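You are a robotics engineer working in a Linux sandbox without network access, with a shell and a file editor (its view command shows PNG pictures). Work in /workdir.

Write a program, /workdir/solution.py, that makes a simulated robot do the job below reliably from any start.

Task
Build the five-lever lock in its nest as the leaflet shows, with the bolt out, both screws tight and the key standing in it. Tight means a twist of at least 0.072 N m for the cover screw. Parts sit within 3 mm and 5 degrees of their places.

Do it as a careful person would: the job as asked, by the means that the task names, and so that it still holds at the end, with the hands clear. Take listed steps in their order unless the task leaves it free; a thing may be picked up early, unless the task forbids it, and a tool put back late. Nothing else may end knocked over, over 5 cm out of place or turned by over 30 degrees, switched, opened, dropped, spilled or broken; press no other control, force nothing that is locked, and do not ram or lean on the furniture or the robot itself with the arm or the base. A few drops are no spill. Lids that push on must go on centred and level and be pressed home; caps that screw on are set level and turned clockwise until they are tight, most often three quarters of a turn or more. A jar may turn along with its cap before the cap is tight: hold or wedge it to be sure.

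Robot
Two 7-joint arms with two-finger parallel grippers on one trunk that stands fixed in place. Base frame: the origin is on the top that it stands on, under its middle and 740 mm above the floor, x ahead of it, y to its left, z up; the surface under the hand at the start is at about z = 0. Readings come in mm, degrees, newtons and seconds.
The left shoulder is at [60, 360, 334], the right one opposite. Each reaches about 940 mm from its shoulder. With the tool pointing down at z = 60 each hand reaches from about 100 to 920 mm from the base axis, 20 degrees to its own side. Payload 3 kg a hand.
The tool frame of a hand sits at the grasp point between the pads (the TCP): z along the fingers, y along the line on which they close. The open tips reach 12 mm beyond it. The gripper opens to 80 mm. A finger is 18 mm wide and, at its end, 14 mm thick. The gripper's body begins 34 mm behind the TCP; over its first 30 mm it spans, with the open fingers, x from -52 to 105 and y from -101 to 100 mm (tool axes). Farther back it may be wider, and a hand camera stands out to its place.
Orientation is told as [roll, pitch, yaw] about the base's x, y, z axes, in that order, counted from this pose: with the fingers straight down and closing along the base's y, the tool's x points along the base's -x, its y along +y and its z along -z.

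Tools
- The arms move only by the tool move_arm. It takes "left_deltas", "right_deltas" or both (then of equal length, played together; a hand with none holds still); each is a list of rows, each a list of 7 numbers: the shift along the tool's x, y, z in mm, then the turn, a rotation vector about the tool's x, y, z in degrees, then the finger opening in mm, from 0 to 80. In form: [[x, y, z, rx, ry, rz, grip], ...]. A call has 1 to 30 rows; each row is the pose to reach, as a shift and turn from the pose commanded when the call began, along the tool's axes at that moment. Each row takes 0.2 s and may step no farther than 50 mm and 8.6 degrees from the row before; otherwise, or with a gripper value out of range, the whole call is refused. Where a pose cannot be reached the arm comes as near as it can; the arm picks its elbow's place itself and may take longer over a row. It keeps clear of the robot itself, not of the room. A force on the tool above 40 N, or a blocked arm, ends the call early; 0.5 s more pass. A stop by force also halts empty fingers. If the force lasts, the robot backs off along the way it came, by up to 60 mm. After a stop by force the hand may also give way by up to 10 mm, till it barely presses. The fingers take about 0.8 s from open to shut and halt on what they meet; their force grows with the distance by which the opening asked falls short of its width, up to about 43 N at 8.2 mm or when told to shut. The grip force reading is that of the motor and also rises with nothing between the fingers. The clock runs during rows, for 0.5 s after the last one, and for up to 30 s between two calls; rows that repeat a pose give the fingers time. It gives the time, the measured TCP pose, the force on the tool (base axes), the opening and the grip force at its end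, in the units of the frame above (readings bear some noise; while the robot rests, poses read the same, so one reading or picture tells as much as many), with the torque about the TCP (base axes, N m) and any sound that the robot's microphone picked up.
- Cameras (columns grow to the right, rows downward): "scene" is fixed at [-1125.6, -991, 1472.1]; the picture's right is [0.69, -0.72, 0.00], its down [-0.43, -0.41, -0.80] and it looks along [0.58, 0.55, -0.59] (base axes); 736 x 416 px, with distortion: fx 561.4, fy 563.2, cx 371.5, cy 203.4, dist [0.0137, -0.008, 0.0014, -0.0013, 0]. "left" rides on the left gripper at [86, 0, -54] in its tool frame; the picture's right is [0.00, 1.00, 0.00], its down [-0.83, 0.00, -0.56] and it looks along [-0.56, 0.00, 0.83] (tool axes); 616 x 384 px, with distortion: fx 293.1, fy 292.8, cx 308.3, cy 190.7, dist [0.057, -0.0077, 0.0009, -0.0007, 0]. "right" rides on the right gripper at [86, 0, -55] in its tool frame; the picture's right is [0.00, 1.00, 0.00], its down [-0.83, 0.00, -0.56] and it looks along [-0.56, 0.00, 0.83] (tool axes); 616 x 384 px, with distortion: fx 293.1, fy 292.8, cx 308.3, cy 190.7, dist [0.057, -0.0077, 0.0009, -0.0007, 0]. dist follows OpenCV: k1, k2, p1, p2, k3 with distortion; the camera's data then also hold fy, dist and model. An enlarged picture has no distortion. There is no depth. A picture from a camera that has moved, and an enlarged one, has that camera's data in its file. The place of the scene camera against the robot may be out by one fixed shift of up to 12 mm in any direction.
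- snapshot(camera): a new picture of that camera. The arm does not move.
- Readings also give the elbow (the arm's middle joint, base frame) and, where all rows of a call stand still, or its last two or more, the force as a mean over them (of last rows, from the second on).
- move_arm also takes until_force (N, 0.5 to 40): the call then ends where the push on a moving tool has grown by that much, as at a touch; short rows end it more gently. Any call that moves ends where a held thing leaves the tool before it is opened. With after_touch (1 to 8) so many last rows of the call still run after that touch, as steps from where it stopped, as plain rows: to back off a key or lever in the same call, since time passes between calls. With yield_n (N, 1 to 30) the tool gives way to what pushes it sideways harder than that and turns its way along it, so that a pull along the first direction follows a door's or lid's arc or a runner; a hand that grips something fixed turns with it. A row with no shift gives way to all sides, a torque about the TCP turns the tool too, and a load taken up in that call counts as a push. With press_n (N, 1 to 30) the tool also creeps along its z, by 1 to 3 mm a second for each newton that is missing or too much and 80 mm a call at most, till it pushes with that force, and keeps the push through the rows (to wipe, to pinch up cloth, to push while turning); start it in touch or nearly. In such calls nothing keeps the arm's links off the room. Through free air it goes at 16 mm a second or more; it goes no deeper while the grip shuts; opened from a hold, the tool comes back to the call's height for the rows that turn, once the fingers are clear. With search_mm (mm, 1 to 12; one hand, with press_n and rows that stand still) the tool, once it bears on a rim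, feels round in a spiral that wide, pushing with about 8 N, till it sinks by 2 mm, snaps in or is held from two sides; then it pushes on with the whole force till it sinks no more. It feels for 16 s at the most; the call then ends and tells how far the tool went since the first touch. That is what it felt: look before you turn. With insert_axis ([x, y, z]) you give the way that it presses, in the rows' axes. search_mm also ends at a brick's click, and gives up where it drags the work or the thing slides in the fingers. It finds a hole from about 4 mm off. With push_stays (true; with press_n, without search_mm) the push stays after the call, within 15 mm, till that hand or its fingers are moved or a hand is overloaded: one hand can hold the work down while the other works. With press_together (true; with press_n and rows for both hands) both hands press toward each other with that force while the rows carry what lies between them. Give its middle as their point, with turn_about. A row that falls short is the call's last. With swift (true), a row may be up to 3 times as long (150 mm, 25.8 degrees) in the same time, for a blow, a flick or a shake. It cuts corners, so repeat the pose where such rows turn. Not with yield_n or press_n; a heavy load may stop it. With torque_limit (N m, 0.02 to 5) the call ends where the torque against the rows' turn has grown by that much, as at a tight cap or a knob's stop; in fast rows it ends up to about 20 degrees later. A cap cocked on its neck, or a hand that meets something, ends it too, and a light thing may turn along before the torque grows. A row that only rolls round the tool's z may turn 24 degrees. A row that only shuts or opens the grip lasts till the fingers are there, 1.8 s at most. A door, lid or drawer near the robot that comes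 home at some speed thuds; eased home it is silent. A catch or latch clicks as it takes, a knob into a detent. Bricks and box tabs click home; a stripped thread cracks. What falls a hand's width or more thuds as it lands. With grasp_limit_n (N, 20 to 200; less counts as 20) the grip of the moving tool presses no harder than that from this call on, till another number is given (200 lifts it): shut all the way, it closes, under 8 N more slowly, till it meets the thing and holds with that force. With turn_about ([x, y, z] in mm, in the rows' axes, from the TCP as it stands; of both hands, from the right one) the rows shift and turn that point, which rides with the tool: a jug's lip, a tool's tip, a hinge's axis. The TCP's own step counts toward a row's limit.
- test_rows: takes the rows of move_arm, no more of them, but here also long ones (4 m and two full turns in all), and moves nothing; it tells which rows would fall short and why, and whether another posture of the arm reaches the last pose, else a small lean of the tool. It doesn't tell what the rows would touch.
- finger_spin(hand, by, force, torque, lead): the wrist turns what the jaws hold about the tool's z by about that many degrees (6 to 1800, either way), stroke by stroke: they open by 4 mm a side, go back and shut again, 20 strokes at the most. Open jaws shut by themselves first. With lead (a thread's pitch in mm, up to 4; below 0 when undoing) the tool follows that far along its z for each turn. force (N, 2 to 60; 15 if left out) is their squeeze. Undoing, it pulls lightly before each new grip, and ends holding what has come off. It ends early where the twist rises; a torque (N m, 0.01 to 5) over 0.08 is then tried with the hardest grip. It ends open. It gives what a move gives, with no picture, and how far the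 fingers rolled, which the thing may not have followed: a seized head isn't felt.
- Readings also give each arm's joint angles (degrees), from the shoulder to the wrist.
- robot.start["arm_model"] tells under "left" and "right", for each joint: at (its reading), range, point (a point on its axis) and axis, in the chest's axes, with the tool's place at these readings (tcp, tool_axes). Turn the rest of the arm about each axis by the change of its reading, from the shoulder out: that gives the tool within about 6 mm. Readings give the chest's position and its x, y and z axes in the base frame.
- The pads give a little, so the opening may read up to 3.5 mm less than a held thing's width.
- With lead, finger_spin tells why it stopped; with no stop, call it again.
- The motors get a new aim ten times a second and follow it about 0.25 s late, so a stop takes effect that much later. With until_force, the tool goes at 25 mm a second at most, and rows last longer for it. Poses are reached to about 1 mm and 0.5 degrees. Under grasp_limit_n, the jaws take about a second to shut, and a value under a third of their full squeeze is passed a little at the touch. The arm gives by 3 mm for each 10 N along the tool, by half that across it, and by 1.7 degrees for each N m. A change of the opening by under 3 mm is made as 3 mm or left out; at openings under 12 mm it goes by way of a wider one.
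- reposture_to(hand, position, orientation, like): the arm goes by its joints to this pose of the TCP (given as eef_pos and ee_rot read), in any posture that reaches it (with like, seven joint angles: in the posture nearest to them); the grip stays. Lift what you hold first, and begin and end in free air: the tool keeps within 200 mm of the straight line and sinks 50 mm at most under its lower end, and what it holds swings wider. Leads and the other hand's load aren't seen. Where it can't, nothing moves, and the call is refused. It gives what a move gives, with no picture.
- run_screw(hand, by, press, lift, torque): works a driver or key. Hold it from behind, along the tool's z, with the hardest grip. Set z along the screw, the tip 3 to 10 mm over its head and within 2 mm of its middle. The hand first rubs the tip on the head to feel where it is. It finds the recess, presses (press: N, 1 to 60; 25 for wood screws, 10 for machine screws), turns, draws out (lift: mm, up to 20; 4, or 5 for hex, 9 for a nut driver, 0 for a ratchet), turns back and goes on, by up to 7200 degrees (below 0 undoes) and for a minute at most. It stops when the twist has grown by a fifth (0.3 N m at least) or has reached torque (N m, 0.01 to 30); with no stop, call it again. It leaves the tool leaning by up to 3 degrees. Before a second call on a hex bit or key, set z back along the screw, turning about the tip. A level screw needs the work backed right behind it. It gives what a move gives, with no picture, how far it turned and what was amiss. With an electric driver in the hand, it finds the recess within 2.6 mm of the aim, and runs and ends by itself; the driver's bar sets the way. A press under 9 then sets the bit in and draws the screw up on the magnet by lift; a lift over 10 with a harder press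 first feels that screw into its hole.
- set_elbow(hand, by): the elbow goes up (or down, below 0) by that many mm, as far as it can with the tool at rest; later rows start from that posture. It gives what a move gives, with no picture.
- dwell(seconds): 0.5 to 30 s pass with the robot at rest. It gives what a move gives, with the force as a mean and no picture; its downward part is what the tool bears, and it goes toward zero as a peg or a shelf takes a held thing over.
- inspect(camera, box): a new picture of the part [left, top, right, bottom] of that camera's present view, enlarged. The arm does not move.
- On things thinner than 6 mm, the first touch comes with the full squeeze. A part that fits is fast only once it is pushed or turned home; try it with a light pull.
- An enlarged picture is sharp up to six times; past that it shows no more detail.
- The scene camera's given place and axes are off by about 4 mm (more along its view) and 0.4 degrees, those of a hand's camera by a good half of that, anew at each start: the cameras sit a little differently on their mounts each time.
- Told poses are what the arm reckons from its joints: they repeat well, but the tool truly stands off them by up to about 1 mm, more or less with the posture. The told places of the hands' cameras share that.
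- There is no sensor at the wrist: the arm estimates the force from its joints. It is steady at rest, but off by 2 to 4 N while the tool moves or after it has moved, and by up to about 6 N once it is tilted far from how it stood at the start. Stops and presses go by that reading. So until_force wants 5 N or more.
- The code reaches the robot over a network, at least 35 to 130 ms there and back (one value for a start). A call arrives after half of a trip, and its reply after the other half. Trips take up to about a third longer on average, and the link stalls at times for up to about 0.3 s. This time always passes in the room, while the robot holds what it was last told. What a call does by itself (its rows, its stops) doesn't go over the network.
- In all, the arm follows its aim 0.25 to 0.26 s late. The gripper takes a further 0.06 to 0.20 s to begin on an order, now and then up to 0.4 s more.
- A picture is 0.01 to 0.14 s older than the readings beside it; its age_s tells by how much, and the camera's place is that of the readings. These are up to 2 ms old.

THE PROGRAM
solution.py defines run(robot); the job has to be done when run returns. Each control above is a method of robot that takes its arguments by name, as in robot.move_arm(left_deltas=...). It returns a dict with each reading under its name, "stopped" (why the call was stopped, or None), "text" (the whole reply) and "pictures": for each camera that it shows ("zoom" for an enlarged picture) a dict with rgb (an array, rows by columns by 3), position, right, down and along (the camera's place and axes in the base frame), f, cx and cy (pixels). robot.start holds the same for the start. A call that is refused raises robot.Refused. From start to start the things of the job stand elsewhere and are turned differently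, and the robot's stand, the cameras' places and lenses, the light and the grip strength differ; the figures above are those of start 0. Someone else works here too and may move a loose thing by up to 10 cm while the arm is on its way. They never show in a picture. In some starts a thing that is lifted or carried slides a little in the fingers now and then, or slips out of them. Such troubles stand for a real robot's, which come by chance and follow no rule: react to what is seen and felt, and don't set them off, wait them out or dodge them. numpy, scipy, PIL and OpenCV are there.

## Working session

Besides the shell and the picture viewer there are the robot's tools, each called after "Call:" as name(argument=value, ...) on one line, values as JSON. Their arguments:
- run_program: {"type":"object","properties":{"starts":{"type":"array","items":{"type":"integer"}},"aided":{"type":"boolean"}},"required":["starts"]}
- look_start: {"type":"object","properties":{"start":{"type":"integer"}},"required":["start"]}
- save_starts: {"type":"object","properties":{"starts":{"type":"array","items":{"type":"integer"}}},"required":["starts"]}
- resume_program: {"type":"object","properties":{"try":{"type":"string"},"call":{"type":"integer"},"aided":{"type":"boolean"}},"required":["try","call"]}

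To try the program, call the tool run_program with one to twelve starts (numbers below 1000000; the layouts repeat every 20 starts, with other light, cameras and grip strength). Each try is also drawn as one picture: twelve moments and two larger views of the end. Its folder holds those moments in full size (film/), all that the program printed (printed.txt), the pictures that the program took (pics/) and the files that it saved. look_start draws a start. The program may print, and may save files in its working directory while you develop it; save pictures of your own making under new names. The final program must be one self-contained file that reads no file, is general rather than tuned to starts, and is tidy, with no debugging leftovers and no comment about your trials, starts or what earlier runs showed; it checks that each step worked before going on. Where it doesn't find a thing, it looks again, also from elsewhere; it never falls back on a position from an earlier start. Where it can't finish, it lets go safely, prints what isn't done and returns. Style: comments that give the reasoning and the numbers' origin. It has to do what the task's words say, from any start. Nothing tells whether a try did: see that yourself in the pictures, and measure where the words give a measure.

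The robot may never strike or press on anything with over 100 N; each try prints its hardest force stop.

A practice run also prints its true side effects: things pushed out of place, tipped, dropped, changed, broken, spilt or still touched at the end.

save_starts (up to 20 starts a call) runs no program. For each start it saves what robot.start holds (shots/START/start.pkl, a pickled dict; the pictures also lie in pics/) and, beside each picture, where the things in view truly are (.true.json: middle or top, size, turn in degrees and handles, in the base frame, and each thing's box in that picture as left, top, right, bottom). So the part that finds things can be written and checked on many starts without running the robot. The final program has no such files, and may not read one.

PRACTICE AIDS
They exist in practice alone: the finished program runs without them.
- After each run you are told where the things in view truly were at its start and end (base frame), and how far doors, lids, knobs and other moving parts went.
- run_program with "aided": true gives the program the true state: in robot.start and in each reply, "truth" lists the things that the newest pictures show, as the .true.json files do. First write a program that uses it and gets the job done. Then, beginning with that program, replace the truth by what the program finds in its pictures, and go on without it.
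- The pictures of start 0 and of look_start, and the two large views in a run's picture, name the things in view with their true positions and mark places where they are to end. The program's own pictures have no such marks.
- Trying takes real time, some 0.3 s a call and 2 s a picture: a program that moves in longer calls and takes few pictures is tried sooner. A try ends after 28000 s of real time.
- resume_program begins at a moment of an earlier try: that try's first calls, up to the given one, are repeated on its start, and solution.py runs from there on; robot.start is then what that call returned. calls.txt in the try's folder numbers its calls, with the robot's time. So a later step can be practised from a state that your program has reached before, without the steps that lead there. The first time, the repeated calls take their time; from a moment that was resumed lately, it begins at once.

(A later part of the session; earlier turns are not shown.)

```bash
cd /workdir && cat src/60_find.py
```

```text
# ----------------------------------------------------------------------------------------------
# The workplace: getting about and finding things
# ----------------------------------------------------------------------------------------------

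LYING = (3, 3, 0.7, 0.25, 0.25, 5)  # the arm's own error leaves the bench's height and tilt a little open
ANYHOW = (3, 3, 4, 8, 8, 5)
SEEN = 0.5  # true fits show 0.6 to 0.95 of the expected edges, false ones under 0.45


class Workplace:
    def __init__(self, robot):
        self.hands = self.left, self.right = Hand(robot, 'left'), Hand(robot, 'right')
        self.leaflet, self.carton = Thing('leaflet', LEAFLET, 8), Thing('carton', CARTON, 4)
        self.nest, self.case = Thing('nest', NEST), Thing('case', CASE, 2.5)
        self.rack, self.block = Thing('rack', RACK), Thing('key block', BLOCK, 2.5)
        self.driver = Thing('screwdriver', DRIVER, rests=[shift(z=6) @ turn(ry=87)])
        self.bolt, self.levers, self.curtain, self.cover, self.screws, self.key = lock_parts()
        self.parts = [self.bolt, *self.levers, self.curtain, self.cover, *self.screws, self.key]
        self.tall = [self.leaflet, self.carton, Thing('mast', MAST, pose=np.eye(4))]
        self.tall += [Thing('arm', ARM_FOOT, pose=shift(*hand.shoulder[:2]) @ shift(-10)) for hand in self.hands]
        self.room = Room([*self.tall, self.nest, self.case, self.rack, self.block, self.driver, *self.parts])
        self.done = []  # the parts that are in the lock
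        self.sightings = []  # all poses at which the case has been seen

    # -- getting about

    def way(self, hand, A, B, opening):
        """Poses from A up, across as low as is clear, and down to B; None if there is no way.

        A load travels low, so that it comes to no harm if it slips.
        """
        low, wanted = (min(A[2, 3], B[2, 3]), 10) if hand.part else (70, 25)
        for room, top in ((wanted, low + 160), (3, 450)):
            for height in np.arange(low, top, 12):
                across = hand.arc_way(A, B, height, 20)
                if all(self.room.clearance(hand.body(T, opening), hand.part) >= room for T in across):
                    return hand.arc_way(A, B, height, 25 if hand.part else 40)
        return None

    def awkwardness(self, hand, joints):
        """0 with the elbow straight above the arm and the links clear of everything; 1 is uneasy."""
        _, shoulder, _, elbow, wrist, _, _ = hand.arm.place(joints)[1]
        across = np.cross(wrist - shoulder, Z)
        aside = (elbow - shoulder) @ across / np.linalg.norm(across)
        outward = hand.sign * (elbow - shoulder)[1]  # a wall may stand 120 mm beyond the elbow's rest
        spare = np.minimum(joints - hand.arm.limits[:, 0], hand.arm.limits[:, 1] - joints)
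        room = Room(self.tall[:2]).clearance(padded(np.linspace(elbow, wrist, 6), 60))
        return (aside / 110) ** 2 + max(0, outward - 90) / 15 + np.maximum(0, 5 - spare).sum() / 5 + max(0, 20 - room) / 10

    def easiest(self, hand, joints, poses):
        """The joints' track through these poses and its awkwardness, after a change of posture at the first if that pays."""
        def tried(start, effort):
            track = hand.arm.follow(start, poses)
            return max(self.awkwardness(hand, q) for q in track[::-2]) + (track[-1][2] / 70) ** 2 + effort, track

        options = [tried(joints, 0)]
        for third in (0, -25, 25, -50, 50):
            if min(cost for cost, _ in options) > 0.6:
                start = hand.arm.swivelled(joints, third)
                # On the way there the tool strays by about 10 mm for 40 degrees of joint 3.
                strays = [hand.arm.place(q)[0] for q in np.linspace(joints, start, 5)]
                if apart(strays[-1], strays[0])[0] < 1 and all(self.room.clearance(hand.body(T, hand.opening)) > 5 for T in strays[1:4]):
                    options.append(tried(start, 0.3))
        return min(options, key=lambda option: option[0])

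    def limber(self, hand, poses):
        """Give the arm, in free air, the posture from which it gets through these poses most easily."""
        cost, track = self.easiest(hand, hand.joints, [hand.aim, *poses])
        if track[0] is not hand.joints:
            q = hand.joints  #DEV
            hand.reposture(track[0])
            log('   limber', hand.side, '%.1f' % cost, q.round(), hand.joints.round(), 'REFUSED' if abs(hand.joints - track[0]).max() > 12 else '')  #DEV
        elif cost > 1: log('   awkward', hand.side, '%.1f' % cost, hand.joints.round())  #DEV

    def travel(self, hand, target, opening=None):
        opening = hand.opening if opening is None else opening
        across = self.way(hand, hand.aim, target, max(opening, hand.opening))
        if across is None:
            raise Trouble('there is no clear way for the %s hand' % hand.side)
        pace = 25 if hand.part else 45
        up = steps(hand.aim, across[0], pace) + [across[0]]  # a repeated row keeps the arm from cutting the corner
        poses = up + [T for A, B in zip(across, across[1:]) for T in steps(A, B, 48, 8.4)]
        poses += [across[-1]] + steps(across[-1], target, pace)
        if not hand.part:
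            self.limber(hand, poses)
        told = hand.arm.follow(hand.joints, [hand.aim, *poses])[-1]  #DEV
        if not hand.play(poses, [hand.opening] * len(up) + [opening] * (len(poses) - len(up))):
            raise Trouble('the %s arm was stopped on its way' % hand.side)
        if abs(told - hand.joints).max() > 12: log('   foretold', told.round(), hand.joints.round())  #DEV

    def park(self, hand):
        """The left hand waits high up, since a wall stands at its side; the right one swings outward."""
        home = tool_pose((370, 400, 480)) if hand is self.left else tool_pose((340, -830, 430), yaw=-55)
        if apart(hand.aim, home)[0] > 20:
            self.travel(hand, home, 80)

    def alone(self, hand):
        self.park(self.right if hand is self.left else self.left)

    def reaches(self, hand, targets, opening):
        """Whether the empty hand gets to the first of these poses and on through the others."""
        across = self.way(hand, hand.aim, targets[0], max(opening, hand.opening))
        if across is None:
            return False
        cost, track = self.easiest(hand, hand.joints, [hand.aim, *across, targets[0]])
        if cost > 2.5 + self.awkwardness(hand, hand.joints) or self.easiest(hand, track[-1], targets)[0] > 2.5:
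            log('   uneasy', hand.side, '%.1f' % cost, track[-1].round())  #DEV
            return False
        self.alone(hand)
        return hand.can_follow(across[::3] + across[-1:] + list(targets))

    def vantage(self, place, distance):
        """Bring a camera over this place, with room for a step aside; return its hand."""
        options = []
        for hand, pitch, yaw, more in itertools.product(self.hands, (25, 5), (0, 45, -45, 90, -90), (0, 90)):
            T = tool_pose((0, 0, 0), pitch=pitch, yaw=yaw)
            # The middle of what the fingers leave free lies 25 degrees from the tool's z.
            T[:3, 3] = place - apply(T, hand.mount[:3, 3] + (distance + more) * turn(ry=-25)[:3, 2])
            cost = hand.strain(T) + (25 - pitch) / 15 + abs(yaw) / 60 + more / 40 + apart(hand.aim, T)[0] / 200
            options.append((cost, hand, T))
        for cost, hand, T in sorted(options, key=lambda option: option[0]):
            poses = [T, T @ shift(y=70)]
            if cost < math.inf and all(self.room.clearance(hand.body(P, 80)) > 15 for P in poses) and self.reaches(hand, poses, 80):
                with contextlib.suppress(Trouble):
                    self.travel(hand, T, 80)
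                    return hand
        return None

    # -- finding

    def sweep(self, thing, sights, screens, rests=None, keep=3):
        """Search whole areas (x0, x1, y0, y1) of views for a thing; return fits, the best first."""
        shape, cell, peaks = thing.shape, thing.cell, []
        for view, (x0, x1, y0, y1) in sights:
            mask = view.unexplained(screens)
            nx, ny = (math.ceil(side / min(220 * cell, 320)) for side in (x1 - x0, y1 - y0))
            dx, dy = (x1 - x0) / nx, (y1 - y0) / ny
            for i, j, rest in itertools.product(range(nx), range(ny), thing.rests[:1] if rests is None else rests):
                T = shift(*(np.array([x0 + (i + 0.5) * dx, y0 + (j + 0.5) * dy]) - apply(rest, shape.ball[0])[:2])) @ rest
                peaks += [(*peak, view) for peak in scan(view, shape, spun(shape, T, cell), max(dx, dy) / 2 + 5, cell, keep, mask)]
        fits = []
        for score, T, view in sorted(peaks, key=lambda peak: -peak[0])[:keep]:
            fine = max(cell / 2.5, 0.8)
            T = scan(view, shape, spun(shape, T, fine, math.degrees(2.5 * cell / shape.ball[1])), 3 * cell, fine, 1)[0][1]
            fit = refine([view], shape, T, (cell, cell, 0.1, 0.1, 0.1, 2), np.multiply((2, 1.2, 0.8, 0.5), max(fine, 1)), screens)
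            fit.merit = score + fit.quality
            if thing.matches(view, fit.pose):
                fits.append(fit)
        return sorted(fits, key=lambda fit: -fit.merit)

    def closer(self, hand, thing, guesses, reach, spread=LYING, sweep=8, screens=None):
        """Take an enlarged picture and fit the thing near the guessed poses, turned by up to sweep degrees."""
        shape, screens = thing.shape, self.room.screens(thing) if screens is None else screens
        view = hand.look(np.concatenate([apply(T, shape.points[::5]) for T in guesses]), reach)
        cell = max(thing.cell / 2.5, 1 / view.scale(guesses[0][:3, 3]))
        peaks = scan(view, shape, [U for T in guesses for U in spun(shape, T, cell, sweep)], reach, cell, 6)
        starts = [T for score, T in peaks if score > 0.7 * peaks[0][0]] + guesses[:1]
        fits = [thing.fit([view], T, spread, screens) for T in starts]
        fit = best(fit for fit in fits if thing.matches(view, fit.pose))
        keep(view, thing.name, fit, screens, 'score %.2f' % peaks[0][0])  #DEV
        return fit

    def stereo(self, hand, part, first, doubt=12):
        """Add a view from the hand's new place to the first fit, whose height may be off by doubt mm."""
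        shape, middle = part.shape, part.shape.ball[0]
        ray = apply(first.pose, middle) - first.views[0].eye[:3, 3]
        guesses = [shift(*(ray * dz / ray[2])) @ first.pose for dz in sorted(np.arange(-doubt, doubt + 0.1, 0.75), key=abs)]
        view = hand.look(np.concatenate([apply(T, shape.points) for T in guesses[-2:]]), 6)
        views, screens = first.views + [view], self.room.screens(part)
        T = part.tidied(max(guesses, key=lambda T: part.likeness(view, T)))
        about = frame(apply(T, middle))
        fit = part.fit(views, T, ANYHOW, screens)
        # Small tilts are measured poorly, and a part lies flat more likely than not.
        up = max((rest[2, :3] for rest in part.rests), key=lambda up: up @ T[2, :3])
        flat = about @ frame(axes=Rotation.align_vectors([Z], [T[:3, :3] @ up])[0].as_matrix()) @ inv(about) @ T
        flat = part.fit(views, flat, (2, 2, 2, 0.25, 0.25, 4), screens)
        fit = flat if flat.quality > fit.quality - 0.04 else fit
        keep(view, part.name + ' stereo', fit, screens, 'flat' if fit is flat else 'TILTED (flat %.2f)' % flat.quality)  #DEV
        if fit.quality < SEEN or self.is_other(part, fit.pose, 6):
            return False
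        part.pose, part.sure = part.tidied(fit.pose), True
        return True

    def in_lock(self, T):
        return np.linalg.norm((T - self.case.pose)[:2, 3]) < 62

    def case_view(self, hand):
        view = hand.look(apply(self.case.pose, self.case.shape.points), 4)
        view.screens += [(hand.part.shape, view.tool @ hand.held)] if hand.part else []
        return view

    def refit_case(self, hand, *earlier):
        """Measure the case in the posture at hand, since the arm's error differs by up to 2 mm; return the change.

        The fit starts from the middle of all sightings, so that errors don't add up from one to the next.
        """
        usual = np.median(self.sightings, 0)
        usual = frame(usual[:3, 3]) @ turn(rz=heading(usual))
        shape, views = self.case.shape, [*earlier, self.case_view(hand)]
        screens = self.room.screens(self.case, self.nest, hand.part)
        guesses = [T for view in views for _, T in scan(view, shape, [usual], 3.5, 0.6, 1)] + [usual]
        fit = best(refine(views, shape, T, (1, 1, 0.4, 0.1, 0.1, 0.2), (1.2, 0.8, 0.5, 0.35, 0.3), screens) for T in guesses)
        for view in earlier: keep_all(view, 'case first', [(shape, fit.pose, (0, 255, 0), screens)], screens)  #DEV
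        keep(views[-1], 'case', fit, screens, 'change %s' % to_six(inv(self.case.pose) @ fit.pose))  #DEV
        self.sightings.append(fit.pose if fit.quality > SEEN + 0.1 else usual)
        change = self.sightings[-1] @ inv(self.case.pose)
        for thing in (self.case, self.nest, *self.done):
            thing.pose = change @ thing.pose
        return change

    def screw_guesses(self, sights, part):
        """Screws mirror the bench, so from afar they show as small bright spots rather than by their outline."""
        screens = self.room.screens(part)
        found = [(strength, place) for view, (x0, x1, y0, y1) in sights for strength, place in spots(view, screens)
                 if strength > 0.12 and x0 < place[0] < x1 and y0 < place[1] < y1]
        log('  spots', ' '.join('%.2f(%d,%d)' % (s, *p[:2]) for s, p in found))  #DEV
        return [shift(*place[:2]) @ shift(*-apply(part.rests[0], SCREW.ball[0])[:2]) @ part.rests[0]
                for _, place in sorted(found, key=lambda spot: -spot[0])]

    def is_other(self, part, T, within):
        """Whether a screw found at T is likely to be the other one, or one of those that fix things to the bench."""
        others = [screw.middle() for screw in self.screws if screw is not part and screw.pose is not None]
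        others += [apply(thing.pose, P) for thing in self.room.things if thing.pose is not None for P in thing.shape.fixings]
        return part in self.screws and any(np.hypot(*(P - apply(T, SCREW.ball[0]))[:2]) < within for P in others)

    def survey(self):
        """Look over the whole bench from high up."""
        ahead = []
        for hand in self.hands:
            hand.go(raised(hand.aim, 420 - hand.aim[2, 3]))  # above the leaflet, wherever it stands
        for hand in self.hands:
            hand.go(tool_pose((380, 280 * hand.sign, 420), pitch=-5))
            ahead.append((hand.picture((0, 0), hand.picture_size), (380, 760, *sorted((-50 * hand.sign, 600 * hand.sign)))))
        for hand, y in zip(self.hands, (110, -220)):  # here each camera sees what the other's fingers hide
            hand.go(tool_pose((365, y, 400), pitch=34))
            if not hand.calibrate():
                hand.go(tool_pose((400, y, 400)))
                hand.calibrate()
                hand.go(tool_pose((365, y, 400), pitch=34))
        for view, _ in ahead:
            view.eye = view.tool @ view.hand.mount
        left, right = self.left.panorama(), self.right.panorama()
        sights = [(left, (20, 600, -55, 560)), (right, (20, 600, -600, -55))]
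        crossed = [(right, (20, 600, -55, 250)), (left, (20, 600, -360, -55))]

        def note(thing, *choices, on=None, **options):
            """Search these sets of views in turn; return the hand that saw the thing."""
            for choice in choices:
                fits = self.sweep(thing, choice, self.room.screens(thing, on), **options)
                if fits: log('  survey', thing.name, to_six(fits[0].pose), 'merit %.2f q %.2f' % (fits[0].merit, fits[0].quality))  #DEV
                if fits and fits[0].merit > 0.85:
                    thing.pose, thing.sure = fits[0].pose, True
                    return fits[0].views[0].hand
            return None

        note(self.leaflet, ahead[:1], ahead[1:], sights)
        note(self.carton, ahead[1:], ahead[:1])
        hand = note(self.nest, sights, crossed)
        fit = hand and self.closer(hand, self.case, [self.nest.pose, self.nest.pose @ turn(rz=180)], 6, sweep=2)
        if not fit or fit.quality < SEEN:
            raise Trouble('the case was not found')
        self.case.pose = self.nest.pose = fit.pose
        self.sightings.append(fit.pose)
        if note(self.rack, sights, crossed):
            outline = apply(self.rack.pose, RACK.points)
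            area = np.c_[outline.min(0), outline.max(0)][:2].ravel()
            for lever in self.levers:
                note(lever, [(left, area)], [(right, area)], on=self.rack, rests=[shift(z=12)], keep=6)
        note(self.cover, sights, crossed)
        hand = note(self.block, sights, crossed)
        if hand:  # the key stands at one end of its block, 3 mm above the bench
            fits = [self.closer(hand, self.key, [self.block.pose @ turn(rz=a) @ shift(25.5, 2, 3)], 6, (2, 2, 1, 2, 2, 3), 5) for a in (0, 180)]
            if best(fits).quality > SEEN:
                self.key.pose, self.key.sure = best(fits).pose, True
        note(self.driver, sights, ahead)
        note(self.bolt, sights, crossed, ahead)
        note(self.curtain, sights, crossed)
        for choice in (sights, crossed):
            guesses = [(T, sight[0].hand) for sight in choice for T in self.screw_guesses([sight], self.screws[1])]
            for T, hand in sorted(guesses, key=lambda guess: apart(guess[0], self.case.pose)[0]):
                screw = next((screw for screw in self.screws if screw.pose is None), None)
                if screw and not self.is_other(screw, T, 12):
                    fit = self.closer(hand, screw, [T], 9, sweep=180)
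                    if fit and fit.quality > SEEN + 0.03:
                        screw.pose, screw.sure = screw.tidied(fit.pose), True
        for view in (left, right): keep_all(view, 'panorama', self.room.screens())  #DEV

    def look_round(self, part, place, reaches):
        """Search for a part that may lie anyhow, and on anything, within so many mm of this place."""
        hand = self.vantage(place, 2.3 * max(reaches))
        if hand is None:
            return False
        # Till two views tell the part's height, there is no knowing what else could hide it.
        tall = [(thing.shape, thing.pose) for thing in self.tall if thing.pose is not None]
        fits = []
        for reach in reaches:
            sights = [(hand.look([place], reach + part.shape.ball[1] / 2), np.repeat(place[:2], 2) + (-reach, reach, -reach, reach))]
            keep_all(sights[0][0], 'round ' + part.name, [])  #DEV
            rests = [raised(rest, z) for rest in part.rests for z in (3, 26)]
            guesses = [fit.pose for fit in self.sweep(part, sights, tall, rests, 8)[:4]]
            if part in self.screws:
                guesses = self.screw_guesses(sights, part)[:2] + guesses
            for T in guesses:
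                if not self.is_other(part, T, 6):
                    fit = self.closer(hand, part, self.variants(hand, part, T), 7, ANYHOW, 180 if part in self.screws else 6, tall)
                    fits += [fit] if fit and fit.quality > 0.4 and not self.is_other(part, fit.pose, 5) else []
                if fits and best(fits).quality > 0.8:
                    break
            if fits and best(fits).quality > 0.65:
                break
        if fits:
            hand.go(hand.aim @ shift(y=70))
        found = any(self.stereo(hand, part, fit, 30) for fit in sorted(fits, key=lambda fit: -fit.merit)[:4])
        if found and self.in_lock(part.pose):
            self.refit_case(hand)
        return found

    def variants(self, hand, part, T):
        """Poses that look much like T from where the hand is: tilted, and down on the bench or up on the lock."""
        middle = apply(T, part.shape.ball[0])
        ray = middle - (hand.pose @ hand.mount)[:3, 3]
        if part in self.screws:
            poses = [frame(middle) @ turn(ry=a) @ frame(-SCREW.ball[0]) for a in (0, 20, 38, 56, 77, 100, 180)]
        else:
            tilts = [(0, 0)] + [(a * x, a * y) for a in (14, 30) for x, y in arc(0, 0, 1, n=6)]
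            poses = [frame(middle) @ turn(*tilt) @ frame(-middle) @ T for tilt in tilts]
        return [shift(*(ray * (z - apply(U, part.shape.points)[:, 2].min()) / ray[2])) @ U for U in poses for z in (4, 26)]

    def locate(self, part):
        """Find a part again: near where it was (it may have been moved by 100 mm), else anywhere."""
        start = self.case.middle() if part.pose is None else part.middle()
        if part.pose is not None and self.look_round(part, np.r_[start[:2], 10], (45, 125)):
            return
        places = [np.array([x, self.case.pose[1, 3] + y, 10.0]) for x in (170, 400) for y in (-400, -150, 100, 350)]
        for place in sorted(places, key=lambda place: np.linalg.norm(place - start)):
            if self.look_round(part, place, (140,)):
                return
        part.pose = None
        raise Trouble('the %s was not found' % part.name)
```

```bash
cd /workdir && cat src/40_room.py dev/devkit.py
```

```text
# ----------------------------------------------------------------------------------------------
# The things on the bench, how the parts are held, and how much room there is
# ----------------------------------------------------------------------------------------------

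class Thing:
    """cell is the grid (mm) on which it is searched for; rests are the ways it can lie, the usual one first."""

    def __init__(self, name, shape, cell=3.0, rests=(np.eye(4),), pose=None):
        self.name, self.shape, self.cell, self.rests, self.pose = name, shape, cell, rests, pose

    def middle(self):
        return apply(self.pose, self.shape.ball[0])

    def matches(self, view, T):
        return True

    def likeness(self, view, T):
        return view.agreement(self.shape, T)

    def fit(self, views, T, spread, screens):
        return refine(views, self.shape, T, spread, screens=screens, about=frame(apply(T, self.shape.ball[0])))


@dataclasses.dataclass(eq=False)
class Hold:
    """The pads close along the axis on the point; they reach so far below it, and the part's faces so far above it."""
    point: tuple
    axis: np.ndarray
    width: float
    below: float
    above: float


class Part(Thing):
    """A thing to build in.  place is given in the case's frame; it is lined up entry mm above that."""
    pitches = (20, 10, 30, 0, 40, -10, 46, -20, -30)  # best first: the camera sees more from higher up
    squeeze = 200  # N, the hardest grip
    sink = -0.6  # how far the fingertips may reach below its underside
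    let_go = 0.0  # how far above its place it is released
    slack = 6  # how much the jaws open for that
    doubt = 4  # how far it may be seen to have slid along the camera's line of sight
    tip = 22  # from how steep a tilt it still falls flat when it is let go on the bench
    loose = (1.8, 1.6, 3, 4)  # how far off its place it may seem: sideways, in height, tilted and turned

    def __init__(self, name, shape, cell, rests, holds, place, entry):
        super().__init__(name, shape, cell, rests)
        self.holds, self.place, self.entry = holds, place, entry
        self.flats = rests[:1]  # the ways in which it is put down on the bench
        self.sure = False  # whether its pose is good enough to plan a grasp

    def goals(self, case):
        return [(case @ self.place, 0)]

    def nearest_goal(self, goal, T):
        """Of the goals that are as good as this one, the one nearest to the pose T."""
        return goal

    def resting(self, case):
        """Where it comes to lie once it is let go in its place."""
        return case @ self.place

    def tidied(self, T):
        """Of the poses that look alike, the one that the holds are meant for."""
        return T

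    def is_home(self, case):
        """Within the task's 3 mm and 5 degrees; a part that hangs on a rim is 2.4 mm or more too high."""
        return self.within(self.resting(case))

    def within(self, goal):
        off = to_six(inv(goal) @ self.pose)
        return (np.abs([np.hypot(*off[:2]), off[2], np.hypot(*off[3:5]), off[5]]) < self.loose).all()

    def set_downs(self, flat):
        """Poses on the bench from which it falls into this one, each with its tilt.

        Near the bench the tool can swing through only 80 degrees, too few to right a part that has toppled.
        """
        if self.pose[2, :3] @ flat[2, :3] > 0.7:
            return [(flat, 0)]
        about = frame(self.shape.ball[0])
        tilted = [(flat @ about @ turn(*(a * hold.axis)) @ inv(about), abs(a))
                  for hold in self.holds for a in np.multiply((-0.5, 0.5, -1, 1), self.tip)]
        return [(flat, 0)] + [(raised(T, -apply(T, self.shape.points)[:, 2].min()), a) for T, a in tilted]


class Lever(Part):
    sink = 1.8  # its edges are only 2 mm high
    slack = 4  # the case's wall stands right behind one finger
    tip = 74
    loose = (2.0, 2.8, 3.5, 5)  # one that hangs on a pin is 5.7 mm or more too high
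    # Colour of each dot against the brass round it: logarithms of the ratios in red, green and blue.
    DOTS = {'red': (-0.14, -1.01, -0.39), 'green': (-1.28, -0.25, -0.14), 'white': (-0.02, 0.16, 0.82),
            'blue': (-1.27, -0.65, 0.76), 'black': (-1.26, -1.08, -0.37)}

    def __init__(self, colour, level):
        holds = [Hold((-47, 0, 1), Y, 24, 2.8, 1), Hold((-23, 0, 1), X, 62, 2.8, 1)]
        # The pack starts on the bolt's 2.9 mm tail and grows by 2.3 mm a lever; the pivot ends at z = 30.
        z = FLOOR + 3 + 2.3 * level
        super().__init__(colour + ' lever', LEVERS[colour], 1.3, [np.eye(4), shift(z=2) @ turn(rx=180)], holds,
                         shift(*PIVOT, z) @ turn(rz=1.5), 32 - z)  # turned a little, to make room at the wall
        self.colour = colour
        self.let_go = max(2.5, 18.5 - z)  # on both pins by then, and the fingers' shanks still clear the rim

    def resting(self, case):
        return case @ frame(self.place[:3, 3])

    def matches(self, view, T):
        if lean(T) > 90:
            return True
        dot = [(x, y, 2) for r in (1.5, 3, 4.5) for x, y in arc(*DOT, r, n=12)]
        brass = [(x, y, 2) for x in np.linspace(-52, -26, 12) for y in (-9, 9)]
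        dot, brass = (np.median(view.colours(view.project(apply(T, P))[None])[0], 0) + 5 for P in (dot, brass))
        off = np.log(dot / brass) - np.array(list(self.DOTS.values()))
        off -= 0.6 * off.mean(1, keepdims=True)  # brass shines, so its brightness tells less than its hue
        return list(self.DOTS)[np.linalg.norm(off, axis=1).argmin()] == self.colour


class Curtain(Part):
    def tidied(self, T):
        return T @ shift(z=18.5) @ turn(ry=180) if lean(T) > 100 else T  # both ends are alike


class Screw(Part):
    """It is taken by the head with the tool leaning one way, and stands upright once the tool leans the other."""
    pitches = (50, 45, 40, -30, -25, 0)
    squeeze = 20
    let_go = 0.1
    doubt = 0  # it is too small for that
    tip = 50

    def __init__(self, name, boss):
        holds = [Hold((0, 0, 1.5), turn(rz=a)[:3, 1], 9.2, 4, 1.5) for a in (0, 90, 45, 135)]
        holds += [Hold((0, y, -3.7), turn(ry=13)[:3, 2], 16.9, 4, 1.5) for y in (0, -6, 6)]  # end to end, along a wall
        # Lying, it rests on its head's rim and its tip.  Its place here is only the start of the
        # thread: the tip 4 mm into the hole.
        super().__init__(name, SCREW, 0.7, [shift(z=4.5) @ turn(ry=77), shift(z=4.2) @ turn(ry=180)], holds,
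                         shift(*boss, RIM + 8), 6.5)
        self.hole = shift(*boss, RIM)

    def likeness(self, view, T):
        return view.agreement(SCREW, T) + 2 * hue_match(view, SCREW, T)[0]

    def fit(self, views, T, spread, screens):
        """By its edges, or by its hue and then only the nearest edges, whichever fits better."""
        fits = [super().fit(views, T, spread, screens)]
        if len(views) == 1:
            about = frame(apply(T, SCREW.ball[0]))
            turned = [about @ turn(rz=a + b) @ inv(about) @ T for a in (0, -5, 5, -10, 10) for b in (0, 180)]
            T = max((hue_match(views[0], SCREW, U, 3) for U in turned), key=lambda match: match[0])[1]
        fits.append(refine(views, SCREW, T, np.minimum(spread, (0.15, 0.15, 0.3, 3, 3, 1)), (0.5, 0.4, 0.3), screens,
                           frame(apply(T, SCREW.ball[0]))))
        for fit in fits:
            hue = np.mean([hue_match(view, SCREW, fit.pose)[0] for view in views])
            fit.edge, fit.hue = fit.quality, hue  #DEV
            fit.quality, fit.merit = max(fit.quality, (fit.quality + hue) / 2), fit.merit + 4 * hue
        return best(fits)

    def goals(self, case):
        return [(case @ self.place @ turn(rz=a), 0) for a in range(0, 360, 30)]

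    def nearest_goal(self, goal, T):
        return goal @ turn(rz=heading(inv(goal) @ T))

    def resting(self, case):
        return raised(case @ self.hole, 5)  # on the first turn of the thread

    def tidied(self, T):
        x, y = -T[2, :2] if 15 < lean(T) < 165 else T[0, :2]
        return T @ turn(rz=math.degrees(math.atan2(y, x)))

    def is_home(self, case):
        x, y, z = (inv(case @ self.hole) @ self.pose)[:3, 3]
        return np.hypot(x, y) < 1.8 and -1.5 < z < 8 and lean(self.pose) < 10


class Key(Part):
    """It is taken by the bow's rim, so that the camera sees its face and not just its edge."""
    pitches = (0, 10, 20, -10, 30, 40, -20, 46, -30)
    loose = (2.0, 3.0, 4, 5)  # one that stands on the curtain or the levers is 5 mm or more too high

    def __init__(self):
        super().__init__('key', KEY, 1.2, [np.eye(4), shift(z=3) @ turn(ry=90), shift(z=3) @ turn(ry=-90)],
                         [Hold((0, 0, 63.1), turn(rx=a)[:3, 1], 26, 6, 6) for a in (0, 28, -28)], shift(*KEYHOLE, FLOOR), 36)
        self.flats = self.rests[1:]

    def is_home(self, case):
        """The bit doesn't show once it is in, but it goes in only the right way round."""
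        return any(self.within(self.resting(case) @ turn(rz=a)) for a in (0, 180))


def lock_parts():
    """The loose parts in the leaflet's order, steps 2 to 11."""
    bolt = Part('bolt', BOLT, 2.0, [np.eye(4), shift(z=13) @ turn(rx=90), shift(z=13) @ turn(rx=-90)],
                # By the heavy head; the tips stay 6.5 mm up, clear of the tail and of the nest's brackets.
                # Where the head lies too near the robot, the stump will do.
                [Hold((-39.35, 0, 12), X, 35.3, 5.5, 6), Hold((-53.5, 0, 12), Y, 26, 5.5, 6), Hold((-29, 0, 12), Y, 26, 5.5, 6),
                 Hold((4.2, 0, 10), X, 4, 5.5, 5), Hold((4.2, 0, 10), Y, 4, 5.5, 5)],
                shift(-14.9, 12, FLOOR), 23.5)  # thrown out: the pivot stands in the slot's inner end
    levers = [Lever(colour, level) for level, colour in enumerate(LEVERS)]
    toppled = [shift(z=7.5) @ turn(ry=90) @ turn(rz=a) for a in (-15, 195, 90, -90)]
    holds = [Hold((0, 0, 12.5), X, 15, 6, 6), Hold((0, -1.95, 12.5), Y, 18.9, 6, 6)]
    holds += [Hold((1.3 * side, -2.1, 12.5), turn(rz=15 * side)[:3, 1], 19.7, 6, 6) for side in (-1, 1)]  # level once it has toppled
    holds += [Hold((0, -2, 9.25), Z, 18.5, 6, 6)]
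    curtain = Curtain('curtain', CURTAIN, 1.0, [np.eye(4), *toppled], holds, shift(*KEYHOLE, FLOOR), 5)
    cover = Part('cover', COVER, 2.5, [np.eye(4)],  # by the escutcheon
                 [Hold((1, -23, 9), X, 16.8, 5.4, 5.3), Hold((1, -23, 9), Y, 24.9, 5.4, 5.3)], shift(z=BOSS_TOP), 5)
    screws = [Screw('screw %d' % (i + 1), boss) for i, boss in enumerate(BOSSES)]
    return bolt, levers, curtain, cover, screws, Key()


def skin(*ranges, step):
    """Points on the faces of a box."""
    P = np.stack(np.meshgrid(*(np.linspace(a, b, 1 + math.ceil((b - a) / step)) for a, b in ranges)), -1).reshape(-1, 3)
    return P[((P == P.min(0)) | (P == P.max(0))).any(1)]


def padded(points, room):
    return np.c_[points, np.full(len(points), room)]


PAD = skin((-9, 9), (0, 14.5), (-5.7, 12), step=2.3)  # a fingertip, with y counted from its gripping face


@functools.lru_cache(maxsize=None)
def hand_skin(opening):
    """Points on the hand in the tool's frame, each with the room that it should keep."""
    shank = skin((-9.5, 9.5), (8, 15), (-36, -5.7), step=4)
    shank[:, 1] += (-5.7 - shank[:, 2]) / 30 * (14 + 11 * (shank[:, 1] - 8) / 7)
    finger = np.r_[padded(PAD, 0), padded(shank, 1.5)] + (0, opening / 2, 0, 0)
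    camera = skin((24, 109), (-25, 25), (-90, -49), step=8)
    camera[:, 2] = np.minimum(camera[:, 2], np.interp(camera[:, 0], (95, 109), (-49, -68)))
    body = np.r_[skin((-24, 24), (-102, 102), (-100, -34), step=8), skin((-52.5, -30), (-16, 16), (-80, -45), step=8), camera]
    wrist = [(x, y, z) for z in range(-260, -100, 15) for x, y in arc(0, 0, 50 if z > -150 else 62)]
    return np.r_[finger, finger * (1, -1, 1, 1), padded(body, 3), padded(wrist, 8)]


def moved(T, points):
    """Apply a pose to padded points."""
    return np.c_[apply(T, points[:, :3]), points[:, 3]]


def grasp(part, hold, sign, pitch):
    """The tool's pose for this hold, leaning by pitch about the line on which the jaws close."""
    y = part.pose[:3, :3] @ hold.axis * sign
    x = np.cross(y, Z) / np.linalg.norm(np.cross(y, Z))
    axes = np.c_[x, y, np.cross(x, y)]
    point = apply(part.pose, hold.point)
    below = min(hold.below, ((point - apply(part.pose, part.shape.points)) @ axes[:, 2]).max() + part.sink)
    tool = tool_pose((0, 0, 0), pitch=pitch)
    face = apply(tool, PAD[PAD[:, 1] == 0])
    lowest = face[:, 2].min()
    middle = face[face[:, 2] < lowest + below + hold.above, 0].mean()  # of the pads' share that bears
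    return frame(point, axes) @ shift(-middle, 0, -below - lowest) @ tool


class Room:
    def __init__(self, things):
        self.things = things

    def screens(self, *without):
        return [(thing.shape, thing.pose) for thing in self.things if thing.pose is not None and thing not in without]

    def ground(self, part):
        """The height of what lies under the part's middle."""
        x, y, top = part.middle()
        column = np.array([(x, y, z) for z in np.arange(0, max(top, 1), 0.3)])
        inside = np.any([shape.distance(apply(inv(T), column)) <= 0 for shape, T in self.screens(part)
                         if np.linalg.norm(apply(T, shape.ball[0]) - column[0]) < shape.ball[1] + top] + [column[:, 2] == 0], 0)
        return column[inside, 2].max()

    def clearance(self, points, *without):
        """The least room (mm, up to 30) between padded points and the bench or anything on it."""
        least = min(30.0, (points[:, 2] - points[:, 3]).min())
        for shape, T in self.screens(*without):
            middle, radius = shape.ball
            near = points[np.linalg.norm(points[:, :3] - apply(T, middle), axis=1) - points[:, 3] < radius + least]
            if len(near):
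                least = min(least, (shape.distance(apply(inv(T), near[:, :3])) - near[:, 3]).min())
        return least



# ---- development helpers (never part of the final program)
import pickle, os, time
np.set_printoptions(precision=2, suppress=True, linewidth=200)
_n, _clock = [0], [0]
_print = print
def log(*a):
    with open('log.txt', 'a') as f: _print('%6.1f' % _clock[0], *a, file=f)
def print(*a):
    log('>>', *a)
    if not str(a[0]).endswith(' is in'): _print(*a)
def overlay(view, items, S=1):
    im = cv2.resize(view.rgb[..., ::-1], None, fx=S, fy=S, interpolation=cv2.INTER_CUBIC)
    for it in items:
        shape, T = it[:2]; col = it[2] if len(it) > 2 else (0, 255, 0)
        k = view.visible(shape, T, it[3] if len(it) > 3 else ())
        for u, v in view.project(apply(T, shape.points[k])):
            cv2.circle(im, (int(round(((u + .5) * S - .5) * 16)), int(round(((v + .5) * S - .5) * 16))), 9, col, -1, cv2.LINE_AA, 4)
    return im
def _name(name):
    _n[0] += 1
    return '%03d_%s' % (_n[0], name.replace(' ', '_'))
def _shape_names():
    return {id(v): k for k, v in [*globals().items(), *LEVERS.items()] if isinstance(v, Shape)}
def keep_all(view, name, items, screens=()):
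    name = _name(name); names = _shape_names()
    cv2.imwrite(name + '.jpg', overlay(view, items), [1, 90])
    pickle.dump(dict(pic=dict(png=cv2.imencode('.png', view.rgb)[1], f=view.focal, cx=view.centre[0], cy=view.centre[1]), eye=view.eye, tool=view.tool, gap=view.gap,
                     poses=[(names.get(id(it[0])), it[1]) for it in items], screens=[(names.get(id(s)), T) for s, T in screens]), open(name + '.pkl', 'wb'))
    return name
def keep(view, name, fit, screens, note=''):
    name = keep_all(view, name, [(fit.shape, fit.pose, (0, 255, 0), screens)] if fit else [], screens)
    log('  ', name, *(['q %.2f' % fit.quality, to_six(fit.pose)] if fit else ['NONE']), note)
def keep_image(name, im): cv2.imwrite(_name(name) + '.png', np.clip(im, 0, 255).astype(np.uint8))
def extra(r):
    return [l[:160] for l in r['text'].split('\n') if not l.startswith(('left_', 'right_', 'chest', 'time_s', 'left joints', 'right joints', 'hardest press', 'stops so far'))]
def show(h, tag):
    log(tag, h.side, h.pose[:3, 3].round(1), 'miss', h.pose[:3, 3] - h.aim[:3, 3], 'F', h.reply[h.side + '_wrist_force'], 'gap', h.gap, h.reply[h.side + '_grasp_force'], 'q', np.round(h.joints).astype(int), extra(h.reply))
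def checkpoint(job, name):
    log('cpu %.0f' % time.process_time())

ONLY, DROP = None, 0
def skipped(part): return ONLY is not None and not any(w in part.name for w in ONLY)
_drops = collections.Counter(); _rng = [None]
def mishap(hand, poses, openings):
    """practice only: open the fingers at a random moment of a carry"""
    if not DROP or not hand.part or len(poses) < 6 or _drops[hand.part.name] >= 1: return poses, openings
    if _rng[0] is None: _rng[0] = np.random.default_rng(int(abs(hand.mount[0, 3]) * 1e4))
    if apart(poses[0], poses[-1])[0] < 60 or _rng[0].random() > DROP: return poses, openings
    _drops[hand.part.name] += 1
    i = int(_rng[0].integers(2, len(poses) + 2))
    poses = (list(poses) + [poses[-1]] * 8)
    openings = list(openings) + [0] * 8
    openings[i:i + 2] = [max(hand.gap + 7, 14)] * 2
    log('  PRACTICE DROP', hand.part.name, 'row', i, 'of', len(poses) - 8, (poses[i] @ hand.held)[:3, 3])
    hand.read(hand.robot.move_arm(**hand.rows(poses[:min(i, 29)][:29], openings[:min(i, 29)][:29]))) if i > 17 else None
    if i > 17:
        hand.aim = poses[:min(i, 29)][-1]; poses, openings = poses[min(i, 29):], openings[min(i, 29):]; i -= min(i, 29)
    poses = poses[:i + 3]; openings = openings[:i + 3]
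    hand.read(hand.robot.move_arm(**hand.rows(poses, openings))); hand.aim = poses[-1]
    return [hand.aim] * 3, [0] * 3
```

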